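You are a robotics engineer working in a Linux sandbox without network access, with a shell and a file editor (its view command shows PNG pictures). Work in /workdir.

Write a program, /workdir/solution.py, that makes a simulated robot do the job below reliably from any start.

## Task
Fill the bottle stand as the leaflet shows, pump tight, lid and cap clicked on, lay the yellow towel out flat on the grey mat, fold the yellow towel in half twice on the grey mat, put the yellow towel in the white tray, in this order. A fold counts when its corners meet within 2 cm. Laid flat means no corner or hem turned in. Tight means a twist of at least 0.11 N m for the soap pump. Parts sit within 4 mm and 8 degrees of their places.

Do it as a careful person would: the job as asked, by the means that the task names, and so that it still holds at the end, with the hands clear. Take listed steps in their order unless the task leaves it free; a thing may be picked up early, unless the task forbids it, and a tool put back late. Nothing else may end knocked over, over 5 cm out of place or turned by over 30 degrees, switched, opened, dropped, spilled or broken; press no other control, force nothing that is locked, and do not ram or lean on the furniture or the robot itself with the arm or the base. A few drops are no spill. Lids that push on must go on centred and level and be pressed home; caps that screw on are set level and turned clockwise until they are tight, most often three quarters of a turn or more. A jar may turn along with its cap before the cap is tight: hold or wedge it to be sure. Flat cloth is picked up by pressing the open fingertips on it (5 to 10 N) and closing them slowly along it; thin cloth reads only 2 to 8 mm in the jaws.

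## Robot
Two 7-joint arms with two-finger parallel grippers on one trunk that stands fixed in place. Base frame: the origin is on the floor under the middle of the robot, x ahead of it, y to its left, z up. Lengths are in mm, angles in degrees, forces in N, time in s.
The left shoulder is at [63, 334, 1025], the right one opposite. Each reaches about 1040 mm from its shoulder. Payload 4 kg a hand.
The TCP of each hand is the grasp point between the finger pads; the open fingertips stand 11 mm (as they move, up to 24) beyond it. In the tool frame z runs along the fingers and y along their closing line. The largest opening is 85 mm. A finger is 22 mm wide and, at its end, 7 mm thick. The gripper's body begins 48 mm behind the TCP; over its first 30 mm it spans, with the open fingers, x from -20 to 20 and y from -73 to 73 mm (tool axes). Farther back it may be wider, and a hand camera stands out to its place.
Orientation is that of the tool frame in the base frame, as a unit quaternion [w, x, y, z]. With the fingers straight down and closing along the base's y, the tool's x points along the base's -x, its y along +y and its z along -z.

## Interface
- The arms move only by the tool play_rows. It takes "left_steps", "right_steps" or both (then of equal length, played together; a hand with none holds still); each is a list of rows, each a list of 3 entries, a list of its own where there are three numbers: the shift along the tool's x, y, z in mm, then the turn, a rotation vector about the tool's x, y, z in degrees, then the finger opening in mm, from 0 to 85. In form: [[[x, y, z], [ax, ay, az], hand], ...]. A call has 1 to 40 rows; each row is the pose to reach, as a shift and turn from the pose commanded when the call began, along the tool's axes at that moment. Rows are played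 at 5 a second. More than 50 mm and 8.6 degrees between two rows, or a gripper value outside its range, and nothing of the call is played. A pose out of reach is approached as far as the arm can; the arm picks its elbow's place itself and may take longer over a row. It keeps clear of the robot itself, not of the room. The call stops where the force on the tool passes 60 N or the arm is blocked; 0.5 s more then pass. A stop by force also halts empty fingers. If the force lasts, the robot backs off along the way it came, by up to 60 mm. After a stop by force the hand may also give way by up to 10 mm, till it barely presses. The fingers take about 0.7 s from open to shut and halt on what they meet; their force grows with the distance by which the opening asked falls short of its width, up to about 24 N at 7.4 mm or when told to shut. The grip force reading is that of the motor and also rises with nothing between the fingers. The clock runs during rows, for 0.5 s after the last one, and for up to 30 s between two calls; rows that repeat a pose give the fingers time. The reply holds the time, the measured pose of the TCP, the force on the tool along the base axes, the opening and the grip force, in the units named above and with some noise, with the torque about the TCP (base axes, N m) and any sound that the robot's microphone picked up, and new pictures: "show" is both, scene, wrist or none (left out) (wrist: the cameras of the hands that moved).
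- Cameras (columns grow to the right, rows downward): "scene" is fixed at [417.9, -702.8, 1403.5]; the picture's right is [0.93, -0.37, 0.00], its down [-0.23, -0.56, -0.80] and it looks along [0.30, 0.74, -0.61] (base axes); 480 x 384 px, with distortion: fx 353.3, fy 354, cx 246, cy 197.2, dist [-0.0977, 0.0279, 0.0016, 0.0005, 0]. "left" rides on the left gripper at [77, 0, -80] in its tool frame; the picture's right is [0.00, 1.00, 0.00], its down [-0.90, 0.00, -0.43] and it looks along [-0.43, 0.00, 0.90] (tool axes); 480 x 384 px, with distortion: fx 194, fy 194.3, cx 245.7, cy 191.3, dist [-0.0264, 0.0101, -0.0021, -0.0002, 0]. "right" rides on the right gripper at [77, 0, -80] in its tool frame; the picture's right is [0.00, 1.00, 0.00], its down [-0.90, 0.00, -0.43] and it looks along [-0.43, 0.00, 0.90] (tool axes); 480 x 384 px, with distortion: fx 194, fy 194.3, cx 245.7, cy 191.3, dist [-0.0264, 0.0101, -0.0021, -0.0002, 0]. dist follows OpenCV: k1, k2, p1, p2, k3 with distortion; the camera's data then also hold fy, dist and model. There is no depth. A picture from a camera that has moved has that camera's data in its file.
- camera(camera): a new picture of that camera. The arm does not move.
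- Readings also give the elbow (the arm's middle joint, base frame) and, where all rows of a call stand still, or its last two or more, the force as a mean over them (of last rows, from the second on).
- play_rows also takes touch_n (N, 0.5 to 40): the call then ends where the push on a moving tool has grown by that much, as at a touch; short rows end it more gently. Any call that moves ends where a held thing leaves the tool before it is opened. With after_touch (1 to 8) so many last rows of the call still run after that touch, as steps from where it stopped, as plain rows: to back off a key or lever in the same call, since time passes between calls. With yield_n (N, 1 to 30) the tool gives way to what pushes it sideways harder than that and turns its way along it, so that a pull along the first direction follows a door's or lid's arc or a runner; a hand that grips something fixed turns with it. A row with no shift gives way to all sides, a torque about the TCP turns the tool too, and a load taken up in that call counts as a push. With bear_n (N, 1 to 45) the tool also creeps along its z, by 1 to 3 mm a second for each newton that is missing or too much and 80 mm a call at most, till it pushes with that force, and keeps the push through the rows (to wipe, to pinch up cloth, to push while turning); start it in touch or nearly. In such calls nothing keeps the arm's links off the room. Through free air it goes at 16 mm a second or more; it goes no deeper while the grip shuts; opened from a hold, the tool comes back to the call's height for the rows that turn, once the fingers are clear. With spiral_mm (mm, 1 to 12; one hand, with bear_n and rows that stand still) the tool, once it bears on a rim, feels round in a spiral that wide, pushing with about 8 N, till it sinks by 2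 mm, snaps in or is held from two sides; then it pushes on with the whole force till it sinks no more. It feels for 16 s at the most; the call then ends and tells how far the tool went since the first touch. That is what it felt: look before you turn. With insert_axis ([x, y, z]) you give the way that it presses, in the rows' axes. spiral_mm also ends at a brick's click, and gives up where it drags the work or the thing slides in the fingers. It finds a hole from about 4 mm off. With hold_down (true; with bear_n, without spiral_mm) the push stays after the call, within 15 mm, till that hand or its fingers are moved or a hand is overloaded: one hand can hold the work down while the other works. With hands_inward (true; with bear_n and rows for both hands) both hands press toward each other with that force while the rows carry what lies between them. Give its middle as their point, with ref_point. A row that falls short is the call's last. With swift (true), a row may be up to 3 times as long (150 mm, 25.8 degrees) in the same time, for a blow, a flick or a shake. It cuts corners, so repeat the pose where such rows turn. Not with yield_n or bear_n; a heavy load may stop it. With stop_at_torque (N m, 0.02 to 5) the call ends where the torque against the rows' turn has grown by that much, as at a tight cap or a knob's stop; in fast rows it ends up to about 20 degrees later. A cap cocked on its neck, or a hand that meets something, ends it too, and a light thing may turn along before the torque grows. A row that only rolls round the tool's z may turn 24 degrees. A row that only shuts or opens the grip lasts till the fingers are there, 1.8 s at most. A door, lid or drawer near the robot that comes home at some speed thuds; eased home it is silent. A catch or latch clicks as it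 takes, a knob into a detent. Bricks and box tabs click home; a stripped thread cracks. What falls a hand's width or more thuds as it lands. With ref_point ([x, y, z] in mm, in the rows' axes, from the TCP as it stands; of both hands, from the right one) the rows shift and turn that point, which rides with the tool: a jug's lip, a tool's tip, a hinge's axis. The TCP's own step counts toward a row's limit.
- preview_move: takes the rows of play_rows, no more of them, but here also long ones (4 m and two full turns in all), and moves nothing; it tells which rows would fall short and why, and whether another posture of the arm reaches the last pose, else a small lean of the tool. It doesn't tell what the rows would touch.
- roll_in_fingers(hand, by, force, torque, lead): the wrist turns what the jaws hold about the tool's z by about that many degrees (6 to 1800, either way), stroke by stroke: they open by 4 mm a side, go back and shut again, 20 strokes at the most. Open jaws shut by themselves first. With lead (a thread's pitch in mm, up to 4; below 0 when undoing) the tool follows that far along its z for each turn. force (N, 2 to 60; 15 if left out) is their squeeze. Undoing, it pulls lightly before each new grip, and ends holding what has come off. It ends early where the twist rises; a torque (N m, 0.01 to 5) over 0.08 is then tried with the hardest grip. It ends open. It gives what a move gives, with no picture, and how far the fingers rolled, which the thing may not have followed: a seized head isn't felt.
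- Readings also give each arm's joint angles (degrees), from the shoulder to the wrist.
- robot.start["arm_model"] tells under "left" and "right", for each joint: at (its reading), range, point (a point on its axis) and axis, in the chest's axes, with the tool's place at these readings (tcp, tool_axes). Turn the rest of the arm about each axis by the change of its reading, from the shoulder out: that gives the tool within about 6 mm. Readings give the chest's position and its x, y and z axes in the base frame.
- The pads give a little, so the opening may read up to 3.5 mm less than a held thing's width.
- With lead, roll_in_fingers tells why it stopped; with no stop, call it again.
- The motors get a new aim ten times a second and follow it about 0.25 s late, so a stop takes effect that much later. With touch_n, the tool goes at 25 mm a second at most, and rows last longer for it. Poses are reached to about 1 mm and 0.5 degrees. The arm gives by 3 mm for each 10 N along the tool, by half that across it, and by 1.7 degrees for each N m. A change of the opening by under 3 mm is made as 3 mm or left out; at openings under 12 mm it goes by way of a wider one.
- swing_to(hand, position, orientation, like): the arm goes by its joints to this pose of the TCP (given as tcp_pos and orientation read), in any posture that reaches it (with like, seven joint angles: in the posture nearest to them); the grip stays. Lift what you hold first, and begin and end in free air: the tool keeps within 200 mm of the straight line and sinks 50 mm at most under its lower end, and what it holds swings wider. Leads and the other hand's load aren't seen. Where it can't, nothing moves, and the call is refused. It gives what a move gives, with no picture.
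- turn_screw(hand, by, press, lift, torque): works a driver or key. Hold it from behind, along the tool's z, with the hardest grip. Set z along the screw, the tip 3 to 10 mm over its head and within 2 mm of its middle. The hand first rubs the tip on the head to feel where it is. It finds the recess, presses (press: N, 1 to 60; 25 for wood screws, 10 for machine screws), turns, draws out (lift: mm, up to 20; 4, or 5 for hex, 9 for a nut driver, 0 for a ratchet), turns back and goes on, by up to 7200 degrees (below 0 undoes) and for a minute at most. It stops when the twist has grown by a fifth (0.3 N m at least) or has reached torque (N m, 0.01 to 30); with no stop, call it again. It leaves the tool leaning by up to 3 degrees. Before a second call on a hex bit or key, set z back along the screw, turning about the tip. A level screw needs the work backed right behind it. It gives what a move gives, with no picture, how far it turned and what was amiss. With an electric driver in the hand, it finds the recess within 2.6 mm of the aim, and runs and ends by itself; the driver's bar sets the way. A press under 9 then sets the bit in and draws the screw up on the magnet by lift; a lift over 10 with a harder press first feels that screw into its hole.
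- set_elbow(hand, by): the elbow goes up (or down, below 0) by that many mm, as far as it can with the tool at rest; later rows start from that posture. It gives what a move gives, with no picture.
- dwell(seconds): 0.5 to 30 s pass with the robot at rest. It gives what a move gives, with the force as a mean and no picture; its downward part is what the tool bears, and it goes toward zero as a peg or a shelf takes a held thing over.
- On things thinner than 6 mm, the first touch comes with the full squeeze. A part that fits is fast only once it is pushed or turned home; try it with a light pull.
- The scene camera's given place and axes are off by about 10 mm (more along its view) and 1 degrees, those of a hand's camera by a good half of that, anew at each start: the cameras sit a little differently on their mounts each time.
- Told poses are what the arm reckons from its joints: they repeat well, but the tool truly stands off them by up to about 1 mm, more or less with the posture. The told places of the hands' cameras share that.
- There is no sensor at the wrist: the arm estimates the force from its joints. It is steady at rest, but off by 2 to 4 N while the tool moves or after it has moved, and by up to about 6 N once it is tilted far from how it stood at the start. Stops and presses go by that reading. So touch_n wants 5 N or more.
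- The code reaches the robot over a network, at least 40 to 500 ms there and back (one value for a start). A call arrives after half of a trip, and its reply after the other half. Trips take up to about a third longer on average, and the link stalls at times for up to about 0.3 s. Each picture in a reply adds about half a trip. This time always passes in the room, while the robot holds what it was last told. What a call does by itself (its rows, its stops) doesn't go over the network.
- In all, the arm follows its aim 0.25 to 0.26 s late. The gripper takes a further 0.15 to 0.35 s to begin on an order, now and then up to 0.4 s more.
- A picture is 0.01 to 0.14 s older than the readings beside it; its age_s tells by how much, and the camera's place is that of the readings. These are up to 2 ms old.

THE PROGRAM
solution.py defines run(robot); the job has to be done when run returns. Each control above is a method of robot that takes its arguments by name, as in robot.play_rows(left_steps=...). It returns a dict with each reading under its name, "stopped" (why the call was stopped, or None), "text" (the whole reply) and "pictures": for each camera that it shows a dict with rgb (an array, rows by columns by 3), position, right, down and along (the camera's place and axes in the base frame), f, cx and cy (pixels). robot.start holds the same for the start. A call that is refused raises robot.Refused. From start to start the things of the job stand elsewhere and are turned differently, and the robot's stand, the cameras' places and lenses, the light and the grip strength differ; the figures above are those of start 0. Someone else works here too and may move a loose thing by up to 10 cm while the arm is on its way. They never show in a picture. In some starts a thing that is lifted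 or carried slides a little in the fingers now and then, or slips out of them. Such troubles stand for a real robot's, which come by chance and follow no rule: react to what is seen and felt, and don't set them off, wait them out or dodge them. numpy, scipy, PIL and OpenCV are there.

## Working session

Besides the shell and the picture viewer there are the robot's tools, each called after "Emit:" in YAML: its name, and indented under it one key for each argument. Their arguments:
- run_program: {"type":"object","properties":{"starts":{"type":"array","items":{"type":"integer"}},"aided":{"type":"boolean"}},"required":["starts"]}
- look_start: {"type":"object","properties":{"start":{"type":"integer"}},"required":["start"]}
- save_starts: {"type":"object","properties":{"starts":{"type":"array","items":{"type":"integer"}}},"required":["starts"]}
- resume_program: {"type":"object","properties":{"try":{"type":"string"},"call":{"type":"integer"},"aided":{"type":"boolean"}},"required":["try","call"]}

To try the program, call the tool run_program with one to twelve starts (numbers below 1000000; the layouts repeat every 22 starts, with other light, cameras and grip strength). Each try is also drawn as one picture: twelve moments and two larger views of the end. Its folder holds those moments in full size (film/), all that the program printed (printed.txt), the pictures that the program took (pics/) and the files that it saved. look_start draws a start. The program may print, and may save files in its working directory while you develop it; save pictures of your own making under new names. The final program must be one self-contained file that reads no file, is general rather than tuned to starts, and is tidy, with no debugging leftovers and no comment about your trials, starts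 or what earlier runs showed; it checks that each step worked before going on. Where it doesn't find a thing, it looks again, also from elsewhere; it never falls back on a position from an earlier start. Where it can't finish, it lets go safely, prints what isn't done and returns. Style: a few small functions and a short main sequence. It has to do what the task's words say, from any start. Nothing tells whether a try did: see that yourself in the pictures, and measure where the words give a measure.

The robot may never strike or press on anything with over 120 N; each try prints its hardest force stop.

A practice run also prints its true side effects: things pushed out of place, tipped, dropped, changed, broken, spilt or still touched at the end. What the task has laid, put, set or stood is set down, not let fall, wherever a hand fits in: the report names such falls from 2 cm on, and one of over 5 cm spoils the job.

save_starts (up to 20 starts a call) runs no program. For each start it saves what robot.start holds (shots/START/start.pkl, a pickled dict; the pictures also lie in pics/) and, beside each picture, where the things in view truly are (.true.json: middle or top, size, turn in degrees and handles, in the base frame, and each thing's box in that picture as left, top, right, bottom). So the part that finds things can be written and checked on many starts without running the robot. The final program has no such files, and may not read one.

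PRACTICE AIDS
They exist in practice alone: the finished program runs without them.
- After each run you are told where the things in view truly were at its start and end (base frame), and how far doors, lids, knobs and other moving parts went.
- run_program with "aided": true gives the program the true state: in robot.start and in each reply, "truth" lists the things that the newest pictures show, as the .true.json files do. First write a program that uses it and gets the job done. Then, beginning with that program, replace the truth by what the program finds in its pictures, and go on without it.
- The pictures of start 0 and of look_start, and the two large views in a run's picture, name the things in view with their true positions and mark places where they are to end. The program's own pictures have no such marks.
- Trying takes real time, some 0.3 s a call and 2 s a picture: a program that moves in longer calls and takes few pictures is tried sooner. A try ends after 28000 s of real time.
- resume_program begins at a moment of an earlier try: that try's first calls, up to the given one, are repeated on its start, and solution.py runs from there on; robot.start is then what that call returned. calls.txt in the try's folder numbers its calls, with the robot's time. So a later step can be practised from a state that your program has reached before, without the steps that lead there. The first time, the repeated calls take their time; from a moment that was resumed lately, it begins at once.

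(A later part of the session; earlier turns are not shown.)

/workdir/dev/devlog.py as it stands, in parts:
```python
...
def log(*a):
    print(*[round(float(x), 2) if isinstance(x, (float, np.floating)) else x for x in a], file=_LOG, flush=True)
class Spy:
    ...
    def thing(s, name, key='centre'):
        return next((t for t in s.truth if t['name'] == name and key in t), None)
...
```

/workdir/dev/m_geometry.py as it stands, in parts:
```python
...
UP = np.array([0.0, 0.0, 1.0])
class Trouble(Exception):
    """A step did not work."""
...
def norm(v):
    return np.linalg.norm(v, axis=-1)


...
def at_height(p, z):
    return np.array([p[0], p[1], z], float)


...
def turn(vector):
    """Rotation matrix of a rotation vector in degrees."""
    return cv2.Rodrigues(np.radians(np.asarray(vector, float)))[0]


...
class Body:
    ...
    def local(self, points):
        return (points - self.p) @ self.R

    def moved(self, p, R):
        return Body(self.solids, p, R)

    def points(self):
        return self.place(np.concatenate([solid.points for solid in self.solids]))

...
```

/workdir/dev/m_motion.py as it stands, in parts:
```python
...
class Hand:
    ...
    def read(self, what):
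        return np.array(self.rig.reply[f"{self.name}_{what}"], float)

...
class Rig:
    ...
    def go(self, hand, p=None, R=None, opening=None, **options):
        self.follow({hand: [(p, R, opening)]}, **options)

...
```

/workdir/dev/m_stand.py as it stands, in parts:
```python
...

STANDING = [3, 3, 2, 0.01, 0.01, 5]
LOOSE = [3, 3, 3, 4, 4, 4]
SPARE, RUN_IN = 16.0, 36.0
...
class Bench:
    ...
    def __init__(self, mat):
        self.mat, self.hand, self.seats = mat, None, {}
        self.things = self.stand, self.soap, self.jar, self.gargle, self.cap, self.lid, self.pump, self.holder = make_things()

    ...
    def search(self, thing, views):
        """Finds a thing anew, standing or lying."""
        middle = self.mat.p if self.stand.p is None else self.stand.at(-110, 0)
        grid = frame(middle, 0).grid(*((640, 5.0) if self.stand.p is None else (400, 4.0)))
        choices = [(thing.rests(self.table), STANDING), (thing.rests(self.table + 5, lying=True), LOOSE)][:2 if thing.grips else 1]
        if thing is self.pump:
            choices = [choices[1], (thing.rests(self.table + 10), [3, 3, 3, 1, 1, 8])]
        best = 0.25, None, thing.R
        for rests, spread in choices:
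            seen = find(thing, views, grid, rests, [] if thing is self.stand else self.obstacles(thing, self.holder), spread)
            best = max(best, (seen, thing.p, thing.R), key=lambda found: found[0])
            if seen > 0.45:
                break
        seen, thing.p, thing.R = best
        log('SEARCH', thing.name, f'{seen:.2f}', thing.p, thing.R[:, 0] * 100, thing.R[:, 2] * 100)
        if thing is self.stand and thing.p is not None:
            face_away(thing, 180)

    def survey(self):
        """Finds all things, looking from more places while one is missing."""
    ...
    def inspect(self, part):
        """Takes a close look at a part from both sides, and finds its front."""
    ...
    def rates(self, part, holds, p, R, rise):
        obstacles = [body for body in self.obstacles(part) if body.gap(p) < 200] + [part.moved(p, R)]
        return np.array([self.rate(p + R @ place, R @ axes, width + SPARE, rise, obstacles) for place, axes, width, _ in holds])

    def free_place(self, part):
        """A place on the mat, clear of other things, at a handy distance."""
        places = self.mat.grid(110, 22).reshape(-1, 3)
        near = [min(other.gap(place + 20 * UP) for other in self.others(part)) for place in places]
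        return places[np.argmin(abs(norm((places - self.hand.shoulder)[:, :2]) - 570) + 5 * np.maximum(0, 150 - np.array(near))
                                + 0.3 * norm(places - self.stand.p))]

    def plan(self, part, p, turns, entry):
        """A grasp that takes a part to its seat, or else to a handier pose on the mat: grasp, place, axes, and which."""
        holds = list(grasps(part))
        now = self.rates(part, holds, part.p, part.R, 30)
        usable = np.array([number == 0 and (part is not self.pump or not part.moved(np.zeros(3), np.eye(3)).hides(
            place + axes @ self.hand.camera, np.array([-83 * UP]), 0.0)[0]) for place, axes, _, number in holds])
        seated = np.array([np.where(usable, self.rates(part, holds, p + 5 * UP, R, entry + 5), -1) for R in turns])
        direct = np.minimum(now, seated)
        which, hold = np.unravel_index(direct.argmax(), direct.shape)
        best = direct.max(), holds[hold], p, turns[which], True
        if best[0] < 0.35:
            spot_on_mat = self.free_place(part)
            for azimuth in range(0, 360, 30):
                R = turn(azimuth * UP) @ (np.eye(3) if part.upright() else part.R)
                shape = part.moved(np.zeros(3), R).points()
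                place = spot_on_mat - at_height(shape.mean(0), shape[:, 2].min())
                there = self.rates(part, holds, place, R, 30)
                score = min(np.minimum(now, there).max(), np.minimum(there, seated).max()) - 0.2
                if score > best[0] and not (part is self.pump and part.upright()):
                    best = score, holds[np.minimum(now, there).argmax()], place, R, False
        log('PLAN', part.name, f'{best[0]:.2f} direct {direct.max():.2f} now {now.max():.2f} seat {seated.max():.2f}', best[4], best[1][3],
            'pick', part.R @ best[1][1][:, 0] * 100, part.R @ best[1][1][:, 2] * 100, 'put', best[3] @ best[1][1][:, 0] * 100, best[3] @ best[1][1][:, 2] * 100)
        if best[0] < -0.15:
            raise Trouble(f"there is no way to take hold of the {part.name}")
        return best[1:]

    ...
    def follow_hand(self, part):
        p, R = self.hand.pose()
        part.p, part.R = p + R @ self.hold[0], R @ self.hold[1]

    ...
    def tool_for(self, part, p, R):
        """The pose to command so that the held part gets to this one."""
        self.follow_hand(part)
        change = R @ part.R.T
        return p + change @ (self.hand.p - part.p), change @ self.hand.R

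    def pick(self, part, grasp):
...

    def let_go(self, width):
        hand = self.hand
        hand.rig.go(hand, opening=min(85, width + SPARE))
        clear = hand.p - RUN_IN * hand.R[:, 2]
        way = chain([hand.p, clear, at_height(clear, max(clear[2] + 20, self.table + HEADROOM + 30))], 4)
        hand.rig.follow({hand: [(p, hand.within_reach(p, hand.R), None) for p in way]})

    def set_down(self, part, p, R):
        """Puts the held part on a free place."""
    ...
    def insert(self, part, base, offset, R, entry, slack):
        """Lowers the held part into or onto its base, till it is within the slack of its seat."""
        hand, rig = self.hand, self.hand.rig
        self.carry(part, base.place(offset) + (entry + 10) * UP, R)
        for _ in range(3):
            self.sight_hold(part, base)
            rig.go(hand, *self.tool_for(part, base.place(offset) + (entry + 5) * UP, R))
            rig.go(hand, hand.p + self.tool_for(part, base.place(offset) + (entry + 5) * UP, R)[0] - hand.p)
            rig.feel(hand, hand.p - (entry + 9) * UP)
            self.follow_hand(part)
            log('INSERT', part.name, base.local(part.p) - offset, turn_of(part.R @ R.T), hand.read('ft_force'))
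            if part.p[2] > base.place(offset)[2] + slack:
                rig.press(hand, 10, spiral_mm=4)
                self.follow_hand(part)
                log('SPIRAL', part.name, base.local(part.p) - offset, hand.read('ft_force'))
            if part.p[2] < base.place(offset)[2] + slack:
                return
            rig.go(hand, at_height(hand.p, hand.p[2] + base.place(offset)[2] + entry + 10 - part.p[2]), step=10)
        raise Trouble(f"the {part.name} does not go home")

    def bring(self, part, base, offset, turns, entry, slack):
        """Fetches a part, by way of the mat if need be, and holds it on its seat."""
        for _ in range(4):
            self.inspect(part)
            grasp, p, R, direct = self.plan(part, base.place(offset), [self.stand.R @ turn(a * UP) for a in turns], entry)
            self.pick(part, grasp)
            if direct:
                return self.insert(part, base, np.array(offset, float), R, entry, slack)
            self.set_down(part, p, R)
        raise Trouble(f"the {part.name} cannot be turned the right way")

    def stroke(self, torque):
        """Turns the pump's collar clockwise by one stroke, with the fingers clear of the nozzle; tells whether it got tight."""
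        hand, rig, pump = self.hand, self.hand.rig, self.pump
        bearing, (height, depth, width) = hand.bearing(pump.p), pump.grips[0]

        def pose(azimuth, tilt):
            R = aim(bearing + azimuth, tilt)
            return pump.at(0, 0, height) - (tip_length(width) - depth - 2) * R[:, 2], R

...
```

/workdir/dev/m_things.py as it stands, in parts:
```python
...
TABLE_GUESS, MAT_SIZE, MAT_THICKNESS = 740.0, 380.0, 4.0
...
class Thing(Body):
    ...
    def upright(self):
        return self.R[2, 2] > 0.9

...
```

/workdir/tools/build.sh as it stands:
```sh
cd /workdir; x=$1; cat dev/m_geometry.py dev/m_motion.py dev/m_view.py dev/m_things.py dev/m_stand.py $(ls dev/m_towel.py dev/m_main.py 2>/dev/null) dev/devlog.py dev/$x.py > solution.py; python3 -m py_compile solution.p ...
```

Emit:
run_program:
  starts: [13,4,18]
  aided: true

```text
start 13: the program ran to its end; ended at 76 s after 31 calls; force stops 0; side effects: ws jar is still touched; picture: runs/014_start13/film.png
truly, at the start (base frame, mm): soap bottle middle [733.0, 566.0, 791.0], turned 163.0 degrees; freshener jar middle [637.0, 527.0, 767.0], turned -73.0 degrees; gargle bottle middle [529.0, 321.0, 784.0], turned -83.0 degrees; soap pump middle [633.0, 380.0, 752.0], turned 160.0 degrees; vented lid middle [535.0, 403.0, 749.0], turned -63.0 degrees; dosing cap middle [544.0, 491.0, 752.0], turned -68.0 degrees; yellow towel middle [917.0, -174.0, 758.0], its own corners [[895.0, -190.0, 743.0], [928.0, -275.0, 745.0], [980.0, -52.0, 745.0], [783.0, -84.0, 747.0]], 37% lying open; grey mat top [715.0, 90.0, 744.0], turned -90.0 degrees; white tray top [634.0, -249.0, 744.0], turned -87.0 degrees; white tray middle [634.0, -249.0, 752.0], turned -87.0 degrees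; pump holder middle [672.0, 355.0, 791.0], turned -96.0 degrees
truly, at the end (base frame, mm): soap bottle middle [733.0, 566.0, 791.0], turned 163.0 degrees; freshener jar middle [638.0, 528.0, 767.0], turned -73.0 degrees; gargle bottle middle [529.0, 321.0, 784.0], turned -83.0 degrees; soap pump middle [633.0, 380.0, 752.0], turned 160.0 degrees; vented lid middle [535.0, 403.0, 749.0], turned -63.0 degrees; dosing cap middle [544.0, 491.0, 752.0], turned -68.0 degrees; yellow towel middle [917.0, -174.0, 758.0], its own corners [[895.0, -190.0, 743.0], [928.0, -275.0, 745.0], [980.0, -52.0, 745.0], [783.0, -84.0, 747.0]], 37% lying open; grey mat top [715.0, 90.0, 744.0], turned -90.0 degrees; white tray top [634.0, -249.0, 744.0], turned -87.0 degrees; bottle stand middle [760.0, 413.0, 753.0], turned -90.0 degrees; pump holder middle [672.0, 355.0, 791.0], turned -96.0 degrees; leaflet middle [1017.0, 440.0, 873.0], turned -79.0 degrees; white tray middle [634.0, -249.0, 752.0], turned -87.0 degrees

start 4: the program ran to its end; ended at 80 s after 27 calls; force stops 0; side effects: none; picture: runs/014_start4/film.png
truly, at the start (base frame, mm): soap bottle middle [671.0, 495.0, 791.0], turned -91.0 degrees; freshener jar middle [604.0, 317.0, 767.0], turned -155.0 degrees; gargle bottle middle [563.0, 510.0, 784.0], turned -87.0 degrees; soap pump middle [624.0, 412.0, 811.0], turned -113.0 degrees; vented lid middle [624.0, 610.0, 749.0], turned 159.0 degrees; dosing cap middle [547.0, 620.0, 752.0], turned -35.0 degrees; yellow towel middle [877.0, -195.0, 760.0], its own corners [[849.0, -217.0, 743.0], [896.0, -289.0, 743.0], [902.0, -82.0, 748.0], [736.0, -127.0, 771.0]], 35% lying open; grey mat top [715.0, 90.0, 744.0], turned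 -90.0 degrees; white tray top [641.0, -256.0, 744.0], turned -90.0 degrees; pump holder middle [632.0, 409.0, 791.0], turned -113.0 degrees; white tray middle [641.0, -256.0, 752.0], turned -90.0 degrees; bottle stand middle [760.0, 413.0, 753.0], turned -90.0 degrees
truly, at the end (base frame, mm): soap bottle middle [671.0, 495.0, 791.0], turned -91.0 degrees; freshener jar middle [548.0, 372.0, 767.0], turned -159.0 degrees; gargle bottle middle [563.0, 510.0, 784.0], turned -87.0 degrees; soap pump middle [624.0, 412.0, 811.0], turned -113.0 degrees; vented lid middle [624.0, 610.0, 749.0], turned 159.0 degrees; dosing cap middle [547.0, 620.0, 752.0], turned -35.0 degrees; yellow towel middle [877.0, -195.0, 760.0], its own corners [[849.0, -217.0, 743.0], [896.0, -289.0, 743.0], [902.0, -82.0, 748.0], [736.0, -127.0, 771.0]], 35% lying open; white tray top [641.0, -256.0, 744.0], turned -90.0 degrees; pump holder middle [632.0, 409.0, 791.0], turned -113.0 degrees; bottle stand middle [760.0, 413.0, 753.0], turned -90.0 degrees; white tray middle [641.0, -256.0, 752.0], turned -90.0 degrees; leaflet middle [1052.0, 373.0, 873.0], turned -92.0 degrees

start 18: the program ran to its end; ended at 79 s after 31 calls; force stops 0; side effects: ws jar is still touched; picture: runs/014_start18/film.png
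truly, at the start (base frame, mm): soap bottle middle [870.0, -208.0, 791.0], turned 21.0 degrees; freshener jar middle [721.0, -88.0, 767.0], turned 125.0 degrees; gargle bottle middle [628.0, -300.0, 784.0], turned -141.0 degrees; soap pump middle [662.0, -124.0, 752.0], turned -132.0 degrees; vented lid middle [548.0, -178.0, 749.0], turned -21.0 degrees; dosing cap middle [583.0, -250.0, 752.0], turned -177.0 degrees; yellow towel middle [468.0, -842.0, 758.0], its own corners [[424.0, -835.0, 743.0], [402.0, -918.0, 743.0], [593.0, -803.0, 743.0], [414.0, -684.0, 749.0]], 41% lying open; grey mat top [499.0, -513.0, 744.0], turned -135.0 degrees; white tray top [182.0, -719.0, 744.0], turned -138.0 degrees; pump holder middle [679.0, -192.0, 791.0], turned -140.0 degrees; white tray middle [182.0, -719.0, 752.0], turned -138.0 degrees
truly, at the end (base frame, mm): soap bottle middle [870.0, -208.0, 791.0], turned 21.0 degrees; freshener jar middle [720.0, -88.0, 767.0], turned 125.0 degrees; gargle bottle middle [628.0, -300.0, 784.0], turned -141.0 degrees; soap pump middle [662.0, -124.0, 752.0], turned -132.0 degrees; vented lid middle [548.0, -178.0, 749.0], turned -21.0 degrees; dosing cap middle [583.0, -250.0, 752.0], turned -177.0 degrees; yellow towel middle [468.0, -842.0, 758.0], its own corners [[424.0, -835.0, 743.0], [402.0, -918.0, 743.0], [593.0, -803.0, 743.0], [414.0, -684.0, 749.0]], 41% lying open; white tray top [182.0, -719.0, 744.0], turned -138.0 degrees; pump holder middle [679.0, -192.0, 791.0], turned -140.0 degrees; bottle stand middle [759.0, -316.0, 753.0], turned -135.0 degrees
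```

```bash
cd /workdir; cat > tools/lg.sh <<'E'
# lg.sh run start [pattern-from] : non-call lines and stops
f=/workdir/runs/$1_start$2/log.txt
grep -vE '^#.*camera|^#[^>]*$' $f | sed -E 's/^(#[0-9]+ t=[0-9.]+).*>>/\1 >>/; s/; the commanded pose.*//; s/stopped in row/row/' | sed -n "/${3:-.}/,\$p" | grep -vE "${4:-^SEARCH|^TRUTH survey}" | cut -c1-${5:-200}
E
for s in 13 4 18; do echo == $s; sh tools/lg.sh 014 $s . '^SEARCH|^ +\^|^  File|^    '; done; tail -22 runs/014_start13/log.txt | head -12 | cut -c1-260
```

```text
== 13
#14 t=38.5 >> row 6 (left hand): the force on the tool changed by as much as was asked
TOUCH 744.02 [0.8 1.6 3.3] [717.5  91.6 740.5]
MAT [717.2  91.7 744. ] 0.16 [4.89, -4.54, -4.41, -0.1, 0.58, -0.12] [1.17, 1.15, 1.15]
CONFIRM bottle stand 0.73 [ 0.2  0.2 -0.3] [0.  0.  0.1]
TRUTH survey bottle stand err [ 2.5  2.9 -0.2] yaw 0.06 true [760.0, 413.0, 753.0] -90.0 0
TRUTH survey soap bottle err [0.5 2.  1.9] yaw -179.57 true [733.0, 566.0, 791.0] 163.0 0
TRUTH survey freshener jar err [0.4 2.3 0.5] yaw -16.39 true [637.0, 527.0, 767.0] -73.0 0
TRUTH survey gargle bottle err [ 1.3  1.3 -1.6] yaw -11.83 true [529.0, 321.0, 784.0] -83.0 0
TRUTH survey dosing cap err [ 1.2  2.2 -0.6] yaw -21.45 true [544.0, 491.0, 752.0] -68.0 0
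TRUTH survey vented lid err [ 1.2  1.8 -0.4] yaw -8.2 true [535.0, 403.0, 749.0] -63.0 0
TRUTH survey soap pump err [1.4 2.3 1.1] yaw 89.42 true [633.0, 380.0, 752.0] 160.0 90
TRUTH survey pump holder err [ 1.7  2.3 -1. ] yaw 5.99 true [672.0, 355.0, 791.0] -96.0 0
CONFIRM freshener jar 0.83 [-0.5  0.2 -1.8] [ 0.  -0.   2.4]
PLAN freshener jar 0.78 direct 0.78 now 0.80 seat 0.78 True 0 pick [-55.   81.7 -17.4] [  9.7 -14.4 -98.5] put [-25.6  95.1 -17.4] [  4.5 -16.8 -98.5]
CONFIRM freshener jar 0.81 [ 1.1 -1.6  0.5] [ 0.  -0.  -1.3]
GRIP freshener jar 53.7 21.4 [0.7 0.9 2.7] [ 1.5 -0.6 -0. ]
Traceback (most recent call last):
TypeError: type numpy.ndarray doesn't define __round__ method

== 4
#14 t=40.9 >> row 6 (left hand): the force on the tool changed by as much as was asked
TOUCH 743.02 [-0.8 -0.4  2.6] [715.5  88.9 744.3]
MAT [715.5  88.8 743. ] -0.14 [-1.98, -6.4, 13.47, -0.83, 0.43, 0.37] [1.06, 1.02, 0.98]
CONFIRM bottle stand 0.56 [-8.1 -9.2  8.7] [-0.  -0.   0.2]
TRUTH survey bottle stand err [-0.1 -1.1  0.3] yaw -0.13 true [760.0, 413.0, 753.0] -90.0 0
TRUTH survey soap bottle err [ 0.4 -1.1  0.2] yaw 89.29 true [671.0, 495.0, 791.0] -91.0 0
TRUTH survey freshener jar err [ 0.2 -0.6  0.1] yaw 69.12 true [604.0, 317.0, 767.0] -155.0 0
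TRUTH survey gargle bottle err [ 0.8 -0.5 -0.8] yaw 30.68 true [563.0, 510.0, 784.0] -87.0 0
TRUTH survey dosing cap err [ 0.5  0.  -1.3] yaw -54.74 true [547.0, 620.0, 752.0] -35.0 0
TRUTH survey vented lid err [ 0.9 -0.4 -0.7] yaw 122.7 true [624.0, 610.0, 749.0] 159.0 0
TRUTH survey soap pump err [-0.4 -1.8 -0.6] yaw 8.44 true [624.0, 412.0, 811.0] -113.0 0
TRUTH survey pump holder err [ 0.4 -1.1 -1. ] yaw 23.0 true [632.0, 409.0, 791.0] -113.0 0
CONFIRM freshener jar 0.80 [ 0.4 -0.2 -0.1] [-0. -0. -1.]
PLAN freshener jar 0.80 direct 0.80 now 0.80 seat 0.80 True 0 pick [ 45.6 -89.    0. ] [   0.    0. -100.] put [100.   -0.2   0. ] [   0.    0. -100.]
CONFIRM freshener jar 0.00 [0. 0. 0.] [0. 0. 0.]
Traceback (most recent call last):
<run_path>.Trouble: the freshener jar has moved

== 18
#14 t=40.0 >> row 6 (right hand): the force on the tool changed by as much as was asked
TOUCH 744.02 [1.4 1.1 1.3] [ 500.  -512.9  743.7]
MAT [ 500.  -512.9  744. ] -44.87 [1.13, -2.36, 1.3, -0.75, 0.49, -0.49] [1.0, 0.99, 1.0]
CONFIRM bottle stand 0.76 [ 0.3 -0.7 -0.6] [0.  0.  0.2]
TRUTH survey bottle stand err [ 2.6 -0.4 -0.7] yaw 0.19 true [759.0, -316.0, 753.0] -135.0 0
TRUTH survey soap bottle err [ 3.2 -0.4  1.3] yaw -89.11 true [870.0, -208.0, 791.0] 21.0 0
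TRUTH survey freshener jar err [ 0.8 -0.4 -1.6] yaw 144.98 true [721.0, -88.0, 767.0] 125.0 0
TRUTH survey gargle bottle err [ 2.  -1.3 -1.4] yaw 51.55 true [628.0, -300.0, 784.0] -141.0 0
TRUTH survey dosing cap err [ 1.5 -1.2 -0.5] yaw 87.22 true [583.0, -250.0, 752.0] -177.0 0
TRUTH survey vented lid err [ 1.2 -0.6  0.7] yaw -69.02 true [548.0, -178.0, 749.0] -21.0 0
TRUTH survey soap pump err [-0.5 -0.5  6.4] yaw 89.73 true [662.0, -124.0, 752.0] -132.0 90
TRUTH survey pump holder err [ 1.9 -0.2  0.8] yaw 80.61 true [679.0, -192.0, 791.0] -140.0 0
CONFIRM freshener jar 0.81 [-0.2 -0.8  1.1] [-0.  -0.  -0.5]
PLAN freshener jar 0.80 direct 0.80 now 0.80 seat 0.80 True 0 pick [-71.3 -70.1   0. ] [   0.   -0. -100.] put [ 86.8 -49.7  -0. ] [  -0.    0. -100.]
CONFIRM freshener jar 0.91 [-1.2  0.8  0.3] [ 0.  -0.   0.5]
GRIP freshener jar 54.0 37.1 [2.3 0.6 0.1] [-0.1 -0.1  0.5]
Traceback (most recent call last):
TypeError: type numpy.ndarray doesn't define __round__ method

GRIP freshener jar 53.7 21.4 [0.7 0.9 2.7] [ 1.5 -0.6 -0. ]
Traceback (most recent call last):
  File "solution.py", line 1067, in run
    try: job(robot, rig)
         ~~~^^^^^^^^^^^^
  File "solution.py", line 1080, in job
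    B.bring(part, B.stand, (0, y, 5), [0], 21, 6); B.let_go(part.grips[0][2]); B.seats[part] = 1; show(part)
    ~~~~~~~^^^^^^^^^^^^^^^^^^^^^^^^^^^^^^^^^^^^^^
  File "solution.py", line 983, in bring
    return self.insert(part, base, np.array(offset, float), R, entry, slack)
           ~~~~~~~~~~~^^^^^^^^^^^^^^^^^^^^^^^^^^^^^^^^^^^^^^^^^^^^^^^^^^^^^^
  File "solution.py", line 959, in insert
```

```bash
cd /workdir; python3 - <<'E'
s=open('/workdir/dev/m_motion.py').read()
s=s.replace('''return np.array(self.rig.reply[f"{self.name}_{what}"], float)''','''return np.array(self.rig.reply[f"{self.name}_{what}"], float)[()]''')
open('/workdir/dev/m_motion.py','w').write(s)
s=open('/workdir/dev/m_stand.py').read()
s=s.replace("STANDING = [3, 3, 2, 0.01, 0.01, 5]","STANDING = [3, 3, 0.01, 0.01, 0.01, 5]")
s=s.replace("self.mat, self.hand, self.seats = mat, None, {}","self.mat, self.hand, self.hold, self.seats = mat, None, None, {}")
s=s.replace("""        seen, thing.p, thing.R = best
""","""        seen, thing.p, thing.R = best
        if thing.p is not None and thing.p[2] < self.table + 1 and abs(self.mat.local(thing.p)[:2]).max() < MAT_SIZE / 2:
            thing.p = at_height(thing.p, self.mat.p[2])
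""")
s=s.replace("""        self.follow_hand(part)
        self.let_go(self.hand.read("width"))
""","""        self.follow_hand(part)
        part.p, part.R = at_height(part.p, p[2]), R
        self.let_go()
""")
s=s.replace("""    def let_go(self, width):
        hand = self.hand
        hand.rig.go(hand, opening=min(85, width + SPARE))
""","""    def let_go(self):
        hand, self.hold = self.hand, None
        hand.rig.go(hand, opening=min(85, hand.read("width") + SPARE))
""")
s=s.replace("""            spot_on_mat = self.free_place(part)
            for azimuth in range(0, 360, 30):
                R = turn(azimuth * UP) @ (np.eye(3) if part.upright() else part.R)
                shape = part.moved(np.zeros(3), R).points()
                place = spot_on_mat - at_height(shape.mean(0), shape[:, 2].min())
                there""","""            for place, R in self.stopovers(part, part.R):
                there""")
s=s.replace("""    def free_place(self, part):
        \"\"\"A place on the mat, clear of other things, at a handy distance.\"\"\"
""","""    def stopovers(self, part, R):
        \"\"\"Poses on the mat, clear of other things and at a handy distance, in which a part rests as it does with these axes.\"\"\"
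""")
s=s.replace("""        return places[np.argmin(abs(norm((places - self.hand.shoulder)[:, :2]) - 570) + 5 * np.maximum(0, 150 - np.array(near))
                                + 0.3 * norm(places - self.stand.p))]
""","""        place = places[np.argmin(abs(norm((places - self.hand.shoulder)[:, :2]) - 570) + 5 * np.maximum(0, 150 - np.array(near))
                                 + 0.3 * norm(places - self.stand.p))]
        for azimuth in range(0, 360, 30):
            axes = turn(azimuth * UP) @ (np.eye(3) if R[2, 2] > 0.9 else R)
            shape = part.moved(np.zeros(3), axes).points()
            yield place - at_height(shape.mean(0), shape[:, 2].min()), axes
""")
a=s.index("    def bring("); b=s.index("    def stroke(")
s=s[:a]+'''    def park(self, part, rested):
        """Frees the hand after a mishap; a part that it still holds is put down as it rested before."""
        if self.hold and self.hand.read("width") > 2:
            if part is self.pump and rested[2, 2] > 0.9:
                self.insert(part, self.holder, 88 * UP, rested, 92, 8)
            else:
                hold = [(-self.hold[0] @ self.hold[1], self.hold[1].T, self.hand.read("width"), 0)]
                return self.set_down(part, *max(self.stopovers(part, rested), key=lambda pose: self.rates(part, hold, *pose, 30)[0]))
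        self.let_go()

    def bring(self, part, base, offset, turns, entry, slack):
        """Fetches a part, by way of the mat if need be, and holds it on its seat."""
        for _ in range(7):
            self.inspect(part)
            rested = part.R
            grasp, p, R, direct = self.plan(part, base.place(offset), [self.stand.R @ turn(a * UP) for a in turns], entry)
            try:
                self.pick(part, grasp)
                if direct:
                    return self.insert(part, base, np.array(offset, float), R, entry, slack)
                self.set_down(part, p, R)
            except Trouble as trouble:
                print(f"Trying again: {trouble}.")
                log('TROUBLE', trouble)
                self.park(part, rested)
                self.survey()
        raise Trouble(f"the {part.name} does not get to its place")

'''+s[b:]
s=s.replace("""            rig.go(hand, hand.p + self.tool_for(part, base.place(offset) + (entry + 5) * UP, R)[0] - hand.p)
""","""            rig.go(hand, *self.tool_for(part, base.place(offset) + (entry + 4) * UP, R))
""")
open('/workdir/dev/m_stand.py','w').write(s)
E
sed -i -E 's/B\.let_go\((part.grips\[0\]\[2\]|31|85|0)\)/B.let_go()/g; s/; report\(robot, B, .survey.\)//' dev/x8.py; sed -i 's/B.let_go(); show(B.pump)$/B.let_go(); B.seats[B.pump] = 1; show(B.pump)/' dev/x8.py; sh tools/build.sh x8
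```

```text
1111 solution.py
```

Emit:
run_program:
  starts: [13,4,18]
  aided: true

```text
start 13: the program ran to its end; ended at 555 s after 241 calls; force stops 0; side effects: none; picture: runs/015_start13/film.png
truly, at the start (base frame, mm): soap bottle middle [733.0, 566.0, 791.0], turned 163.0 degrees; freshener jar middle [637.0, 527.0, 767.0], turned -73.0 degrees; gargle bottle middle [529.0, 321.0, 784.0], turned -83.0 degrees; soap pump middle [633.0, 380.0, 752.0], turned 160.0 degrees; vented lid middle [535.0, 403.0, 749.0], turned -63.0 degrees; dosing cap middle [544.0, 491.0, 752.0], turned -68.0 degrees; yellow towel middle [917.0, -174.0, 758.0], its own corners [[895.0, -190.0, 743.0], [928.0, -275.0, 745.0], [980.0, -52.0, 745.0], [783.0, -84.0, 747.0]], 37% lying open; grey mat top [715.0, 90.0, 744.0], turned -90.0 degrees; white tray top [634.0, -249.0, 744.0], turned -87.0 degrees; white tray middle [634.0, -249.0, 752.0], turned -87.0 degrees; pump holder middle [672.0, 355.0, 791.0], turned -96.0 degrees
truly, at the end (base frame, mm): soap bottle middle [760.0, 478.0, 797.0], turned -90.0 degrees; freshener jar middle [760.0, 411.0, 773.0], turned -96.0 degrees; gargle bottle middle [758.0, 345.0, 790.0], turned -66.0 degrees; soap pump middle [592.0, 134.0, 763.0], turned 136.0 degrees; vented lid middle [535.0, 403.0, 749.0], turned -63.0 degrees; dosing cap middle [544.0, 491.0, 752.0], turned -68.0 degrees; yellow towel middle [917.0, -174.0, 758.0], its own corners [[895.0, -190.0, 743.0], [928.0, -275.0, 745.0], [980.0, -52.0, 745.0], [783.0, -84.0, 747.0]], 37% lying open; grey mat top [715.0, 90.0, 744.0], turned -90.0 degrees; white tray top [634.0, -249.0, 744.0], turned -87.0 degrees; pump holder middle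 [672.0, 355.0, 791.0], turned -96.0 degrees; bottle stand middle [759.0, 413.0, 753.0], turned -91.0 degrees; white tray middle [634.0, -249.0, 752.0], turned -87.0 degrees
Trying again: a move stopped: out of reach.
Trying again: the soap pump has shifted in the fingers.
Trying again: the soap bottle has moved.
Trying again: the soap bottle has moved.
Trying again: the soap bottle has moved.
Trying again: the soap bottle has moved.
Trying again: the soap bottle has moved.

start 4: the program ran to its end; ended at 325 s after 121 calls; force stops 0; side effects: none; picture: runs/015_start4/film.png
truly, at the start (base frame, mm): soap bottle middle [671.0, 495.0, 791.0], turned -91.0 degrees; freshener jar middle [604.0, 317.0, 767.0], turned -155.0 degrees; gargle bottle middle [563.0, 510.0, 784.0], turned -87.0 degrees; soap pump middle [624.0, 412.0, 811.0], turned -113.0 degrees; vented lid middle [624.0, 610.0, 749.0], turned 159.0 degrees; dosing cap middle [547.0, 620.0, 752.0], turned -35.0 degrees; yellow towel middle [877.0, -195.0, 760.0], its own corners [[849.0, -217.0, 743.0], [896.0, -289.0, 743.0], [902.0, -82.0, 748.0], [736.0, -127.0, 771.0]], 35% lying open; grey mat top [715.0, 90.0, 744.0], turned -90.0 degrees; white tray top [641.0, -256.0, 744.0], turned -90.0 degrees; pump holder middle [632.0, 409.0, 791.0], turned -113.0 degrees; white tray middle [641.0, -256.0, 752.0], turned -90.0 degrees; bottle stand middle [760.0, 413.0, 753.0], turned -90.0 degrees
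truly, at the end (base frame, mm): soap bottle middle [760.0, 478.0, 797.0], turned -90.0 degrees; soap pump middle [765.0, 470.0, 824.0], turned 33.0 degrees; vented lid middle [624.0, 610.0, 749.0], turned 159.0 degrees; dosing cap middle [547.0, 620.0, 752.0], turned -35.0 degrees; yellow towel middle [877.0, -195.0, 760.0], its own corners [[849.0, -217.0, 743.0], [896.0, -289.0, 743.0], [902.0, -82.0, 748.0], [736.0, -127.0, 771.0]], 35% lying open; grey mat top [715.0, 90.0, 744.0], turned -90.0 degrees; white tray top [641.0, -256.0, 744.0], turned -90.0 degrees; pump holder middle [632.0, 409.0, 791.0], turned -113.0 degrees; bottle stand middle [760.0, 413.0, 753.0], turned -90.0 degrees; white tray middle [641.0, -256.0, 752.0], turned -90.0 degrees; leaflet middle [1052.0, 373.0, 873.0], turned -92.0 degrees

start 18: the program ran to its end; ended at 156 s after 67 calls; force stops 0; side effects: none; picture: runs/015_start18/film.png
truly, at the start (base frame, mm): soap bottle middle [870.0, -208.0, 791.0], turned 21.0 degrees; freshener jar middle [721.0, -88.0, 767.0], turned 125.0 degrees; gargle bottle middle [628.0, -300.0, 784.0], turned -141.0 degrees; soap pump middle [662.0, -124.0, 752.0], turned -132.0 degrees; vented lid middle [548.0, -178.0, 749.0], turned -21.0 degrees; dosing cap middle [583.0, -250.0, 752.0], turned -177.0 degrees; yellow towel middle [468.0, -842.0, 758.0], its own corners [[424.0, -835.0, 743.0], [402.0, -918.0, 743.0], [593.0, -803.0, 743.0], [414.0, -684.0, 749.0]], 41% lying open; grey mat top [499.0, -513.0, 744.0], turned -135.0 degrees; white tray top [182.0, -719.0, 744.0], turned -138.0 degrees; pump holder middle [679.0, -192.0, 791.0], turned -140.0 degrees; white tray middle [182.0, -719.0, 752.0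], turned -138.0 degrees
truly, at the end (base frame, mm): soap bottle middle [870.0, -208.0, 791.0], turned 21.0 degrees; freshener jar middle [756.0, -319.0, 773.0], turned -132.0 degrees; gargle bottle middle [664.0, -309.0, 784.0], turned -139.0 degrees; soap pump middle [662.0, -124.0, 752.0], turned -132.0 degrees; vented lid middle [548.0, -178.0, 749.0], turned -21.0 degrees; dosing cap middle [583.0, -250.0, 752.0], turned -177.0 degrees; yellow towel middle [468.0, -842.0, 758.0], its own corners [[424.0, -835.0, 743.0], [402.0, -918.0, 743.0], [593.0, -803.0, 743.0], [414.0, -684.0, 749.0]], 41% lying open; grey mat top [499.0, -513.0, 744.0], turned -135.0 degrees; white tray top [182.0, -719.0, 744.0], turned -138.0 degrees; bottle stand middle [759.0, -316.0, 753.0], turned -135.0 degrees; pump holder middle [679.0, -192.0, 791.0], turned -140.0 degrees; leaflet middle [950.0, -537.0, 873.0], turned -135.0 degrees
Trying again: the freshener jar has moved.
Trying again: a move stopped: stopped in row 7 (right hand): the held thing left the tool; the commanded pose is now the measured one.
```

```bash
cd /workdir; ls dev tools runs; wc -l dev/*.py
```

```text
dev:
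base0.py
devlog.py
lib.py
m_geometry.py
m_motion.py
m_stand.py
m_things.py
m_view.py
old2_motion.py
old2_view.py
old_motion.py
x1.py
x2.py
x3.py
x4.py
x5.py
x6.py
x7.py
x8.py
xc.py

runs:
003_start18
004_start1
005_start1
006_start1
006_start10
006_start2
006_start3
006_start4
006_start9
007_start1
007_start13
007_start19
007_start3
007_start7
007_start9
008_start1
008_start13
008_start19
008_start3
008_start7
008_start9
009_start0
009_start1
009_start13
009_start14
009_start15
009_start17
009_start19
009_start20
009_start3
009_start7
009_start8
009_start9
010_start0
010_start10
010_start13
010_start15
010_start19
010_start20
010_start3
010_start9
011_start10
011_start13
011_start20
011_start25
011_start3
011_start32
011_start35
011_start42
011_start47
011_start54
011_start57
011_start64
012_start0
012_start10
012_start13
012_start14
012_start15
012_start17
012_start19
012_start20
012_start3
012_start7
012_start8
012_start9
013_cal.pkl
013_start0
013_start13
013_start18
013_start4
014_start13
014_start18
014_start4
015_start13
015_start18
015_start4

tools:
build.sh
crops.py
lg.sh
mont.py
ov.py
sum.sh
vm.py
    31 dev/base0.py
    47 dev/devlog.py
    30 dev/lib.py
   156 dev/m_geometry.py
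   202 dev/m_motion.py
   376 dev/m_stand.py
   115 dev/m_things.py
   187 dev/m_view.py
   273 dev/old2_motion.py
   190 dev/old2_view.py
   177 dev/old_motion.py
    23 dev/x1.py
    34 dev/x2.py
    62 dev/x3.py
    63 dev/x4.py
    78 dev/x5.py
    80 dev/x6.py
    34 dev/x7.py
    28 dev/x8.py
    77 dev/xc.py
  2263 total
```

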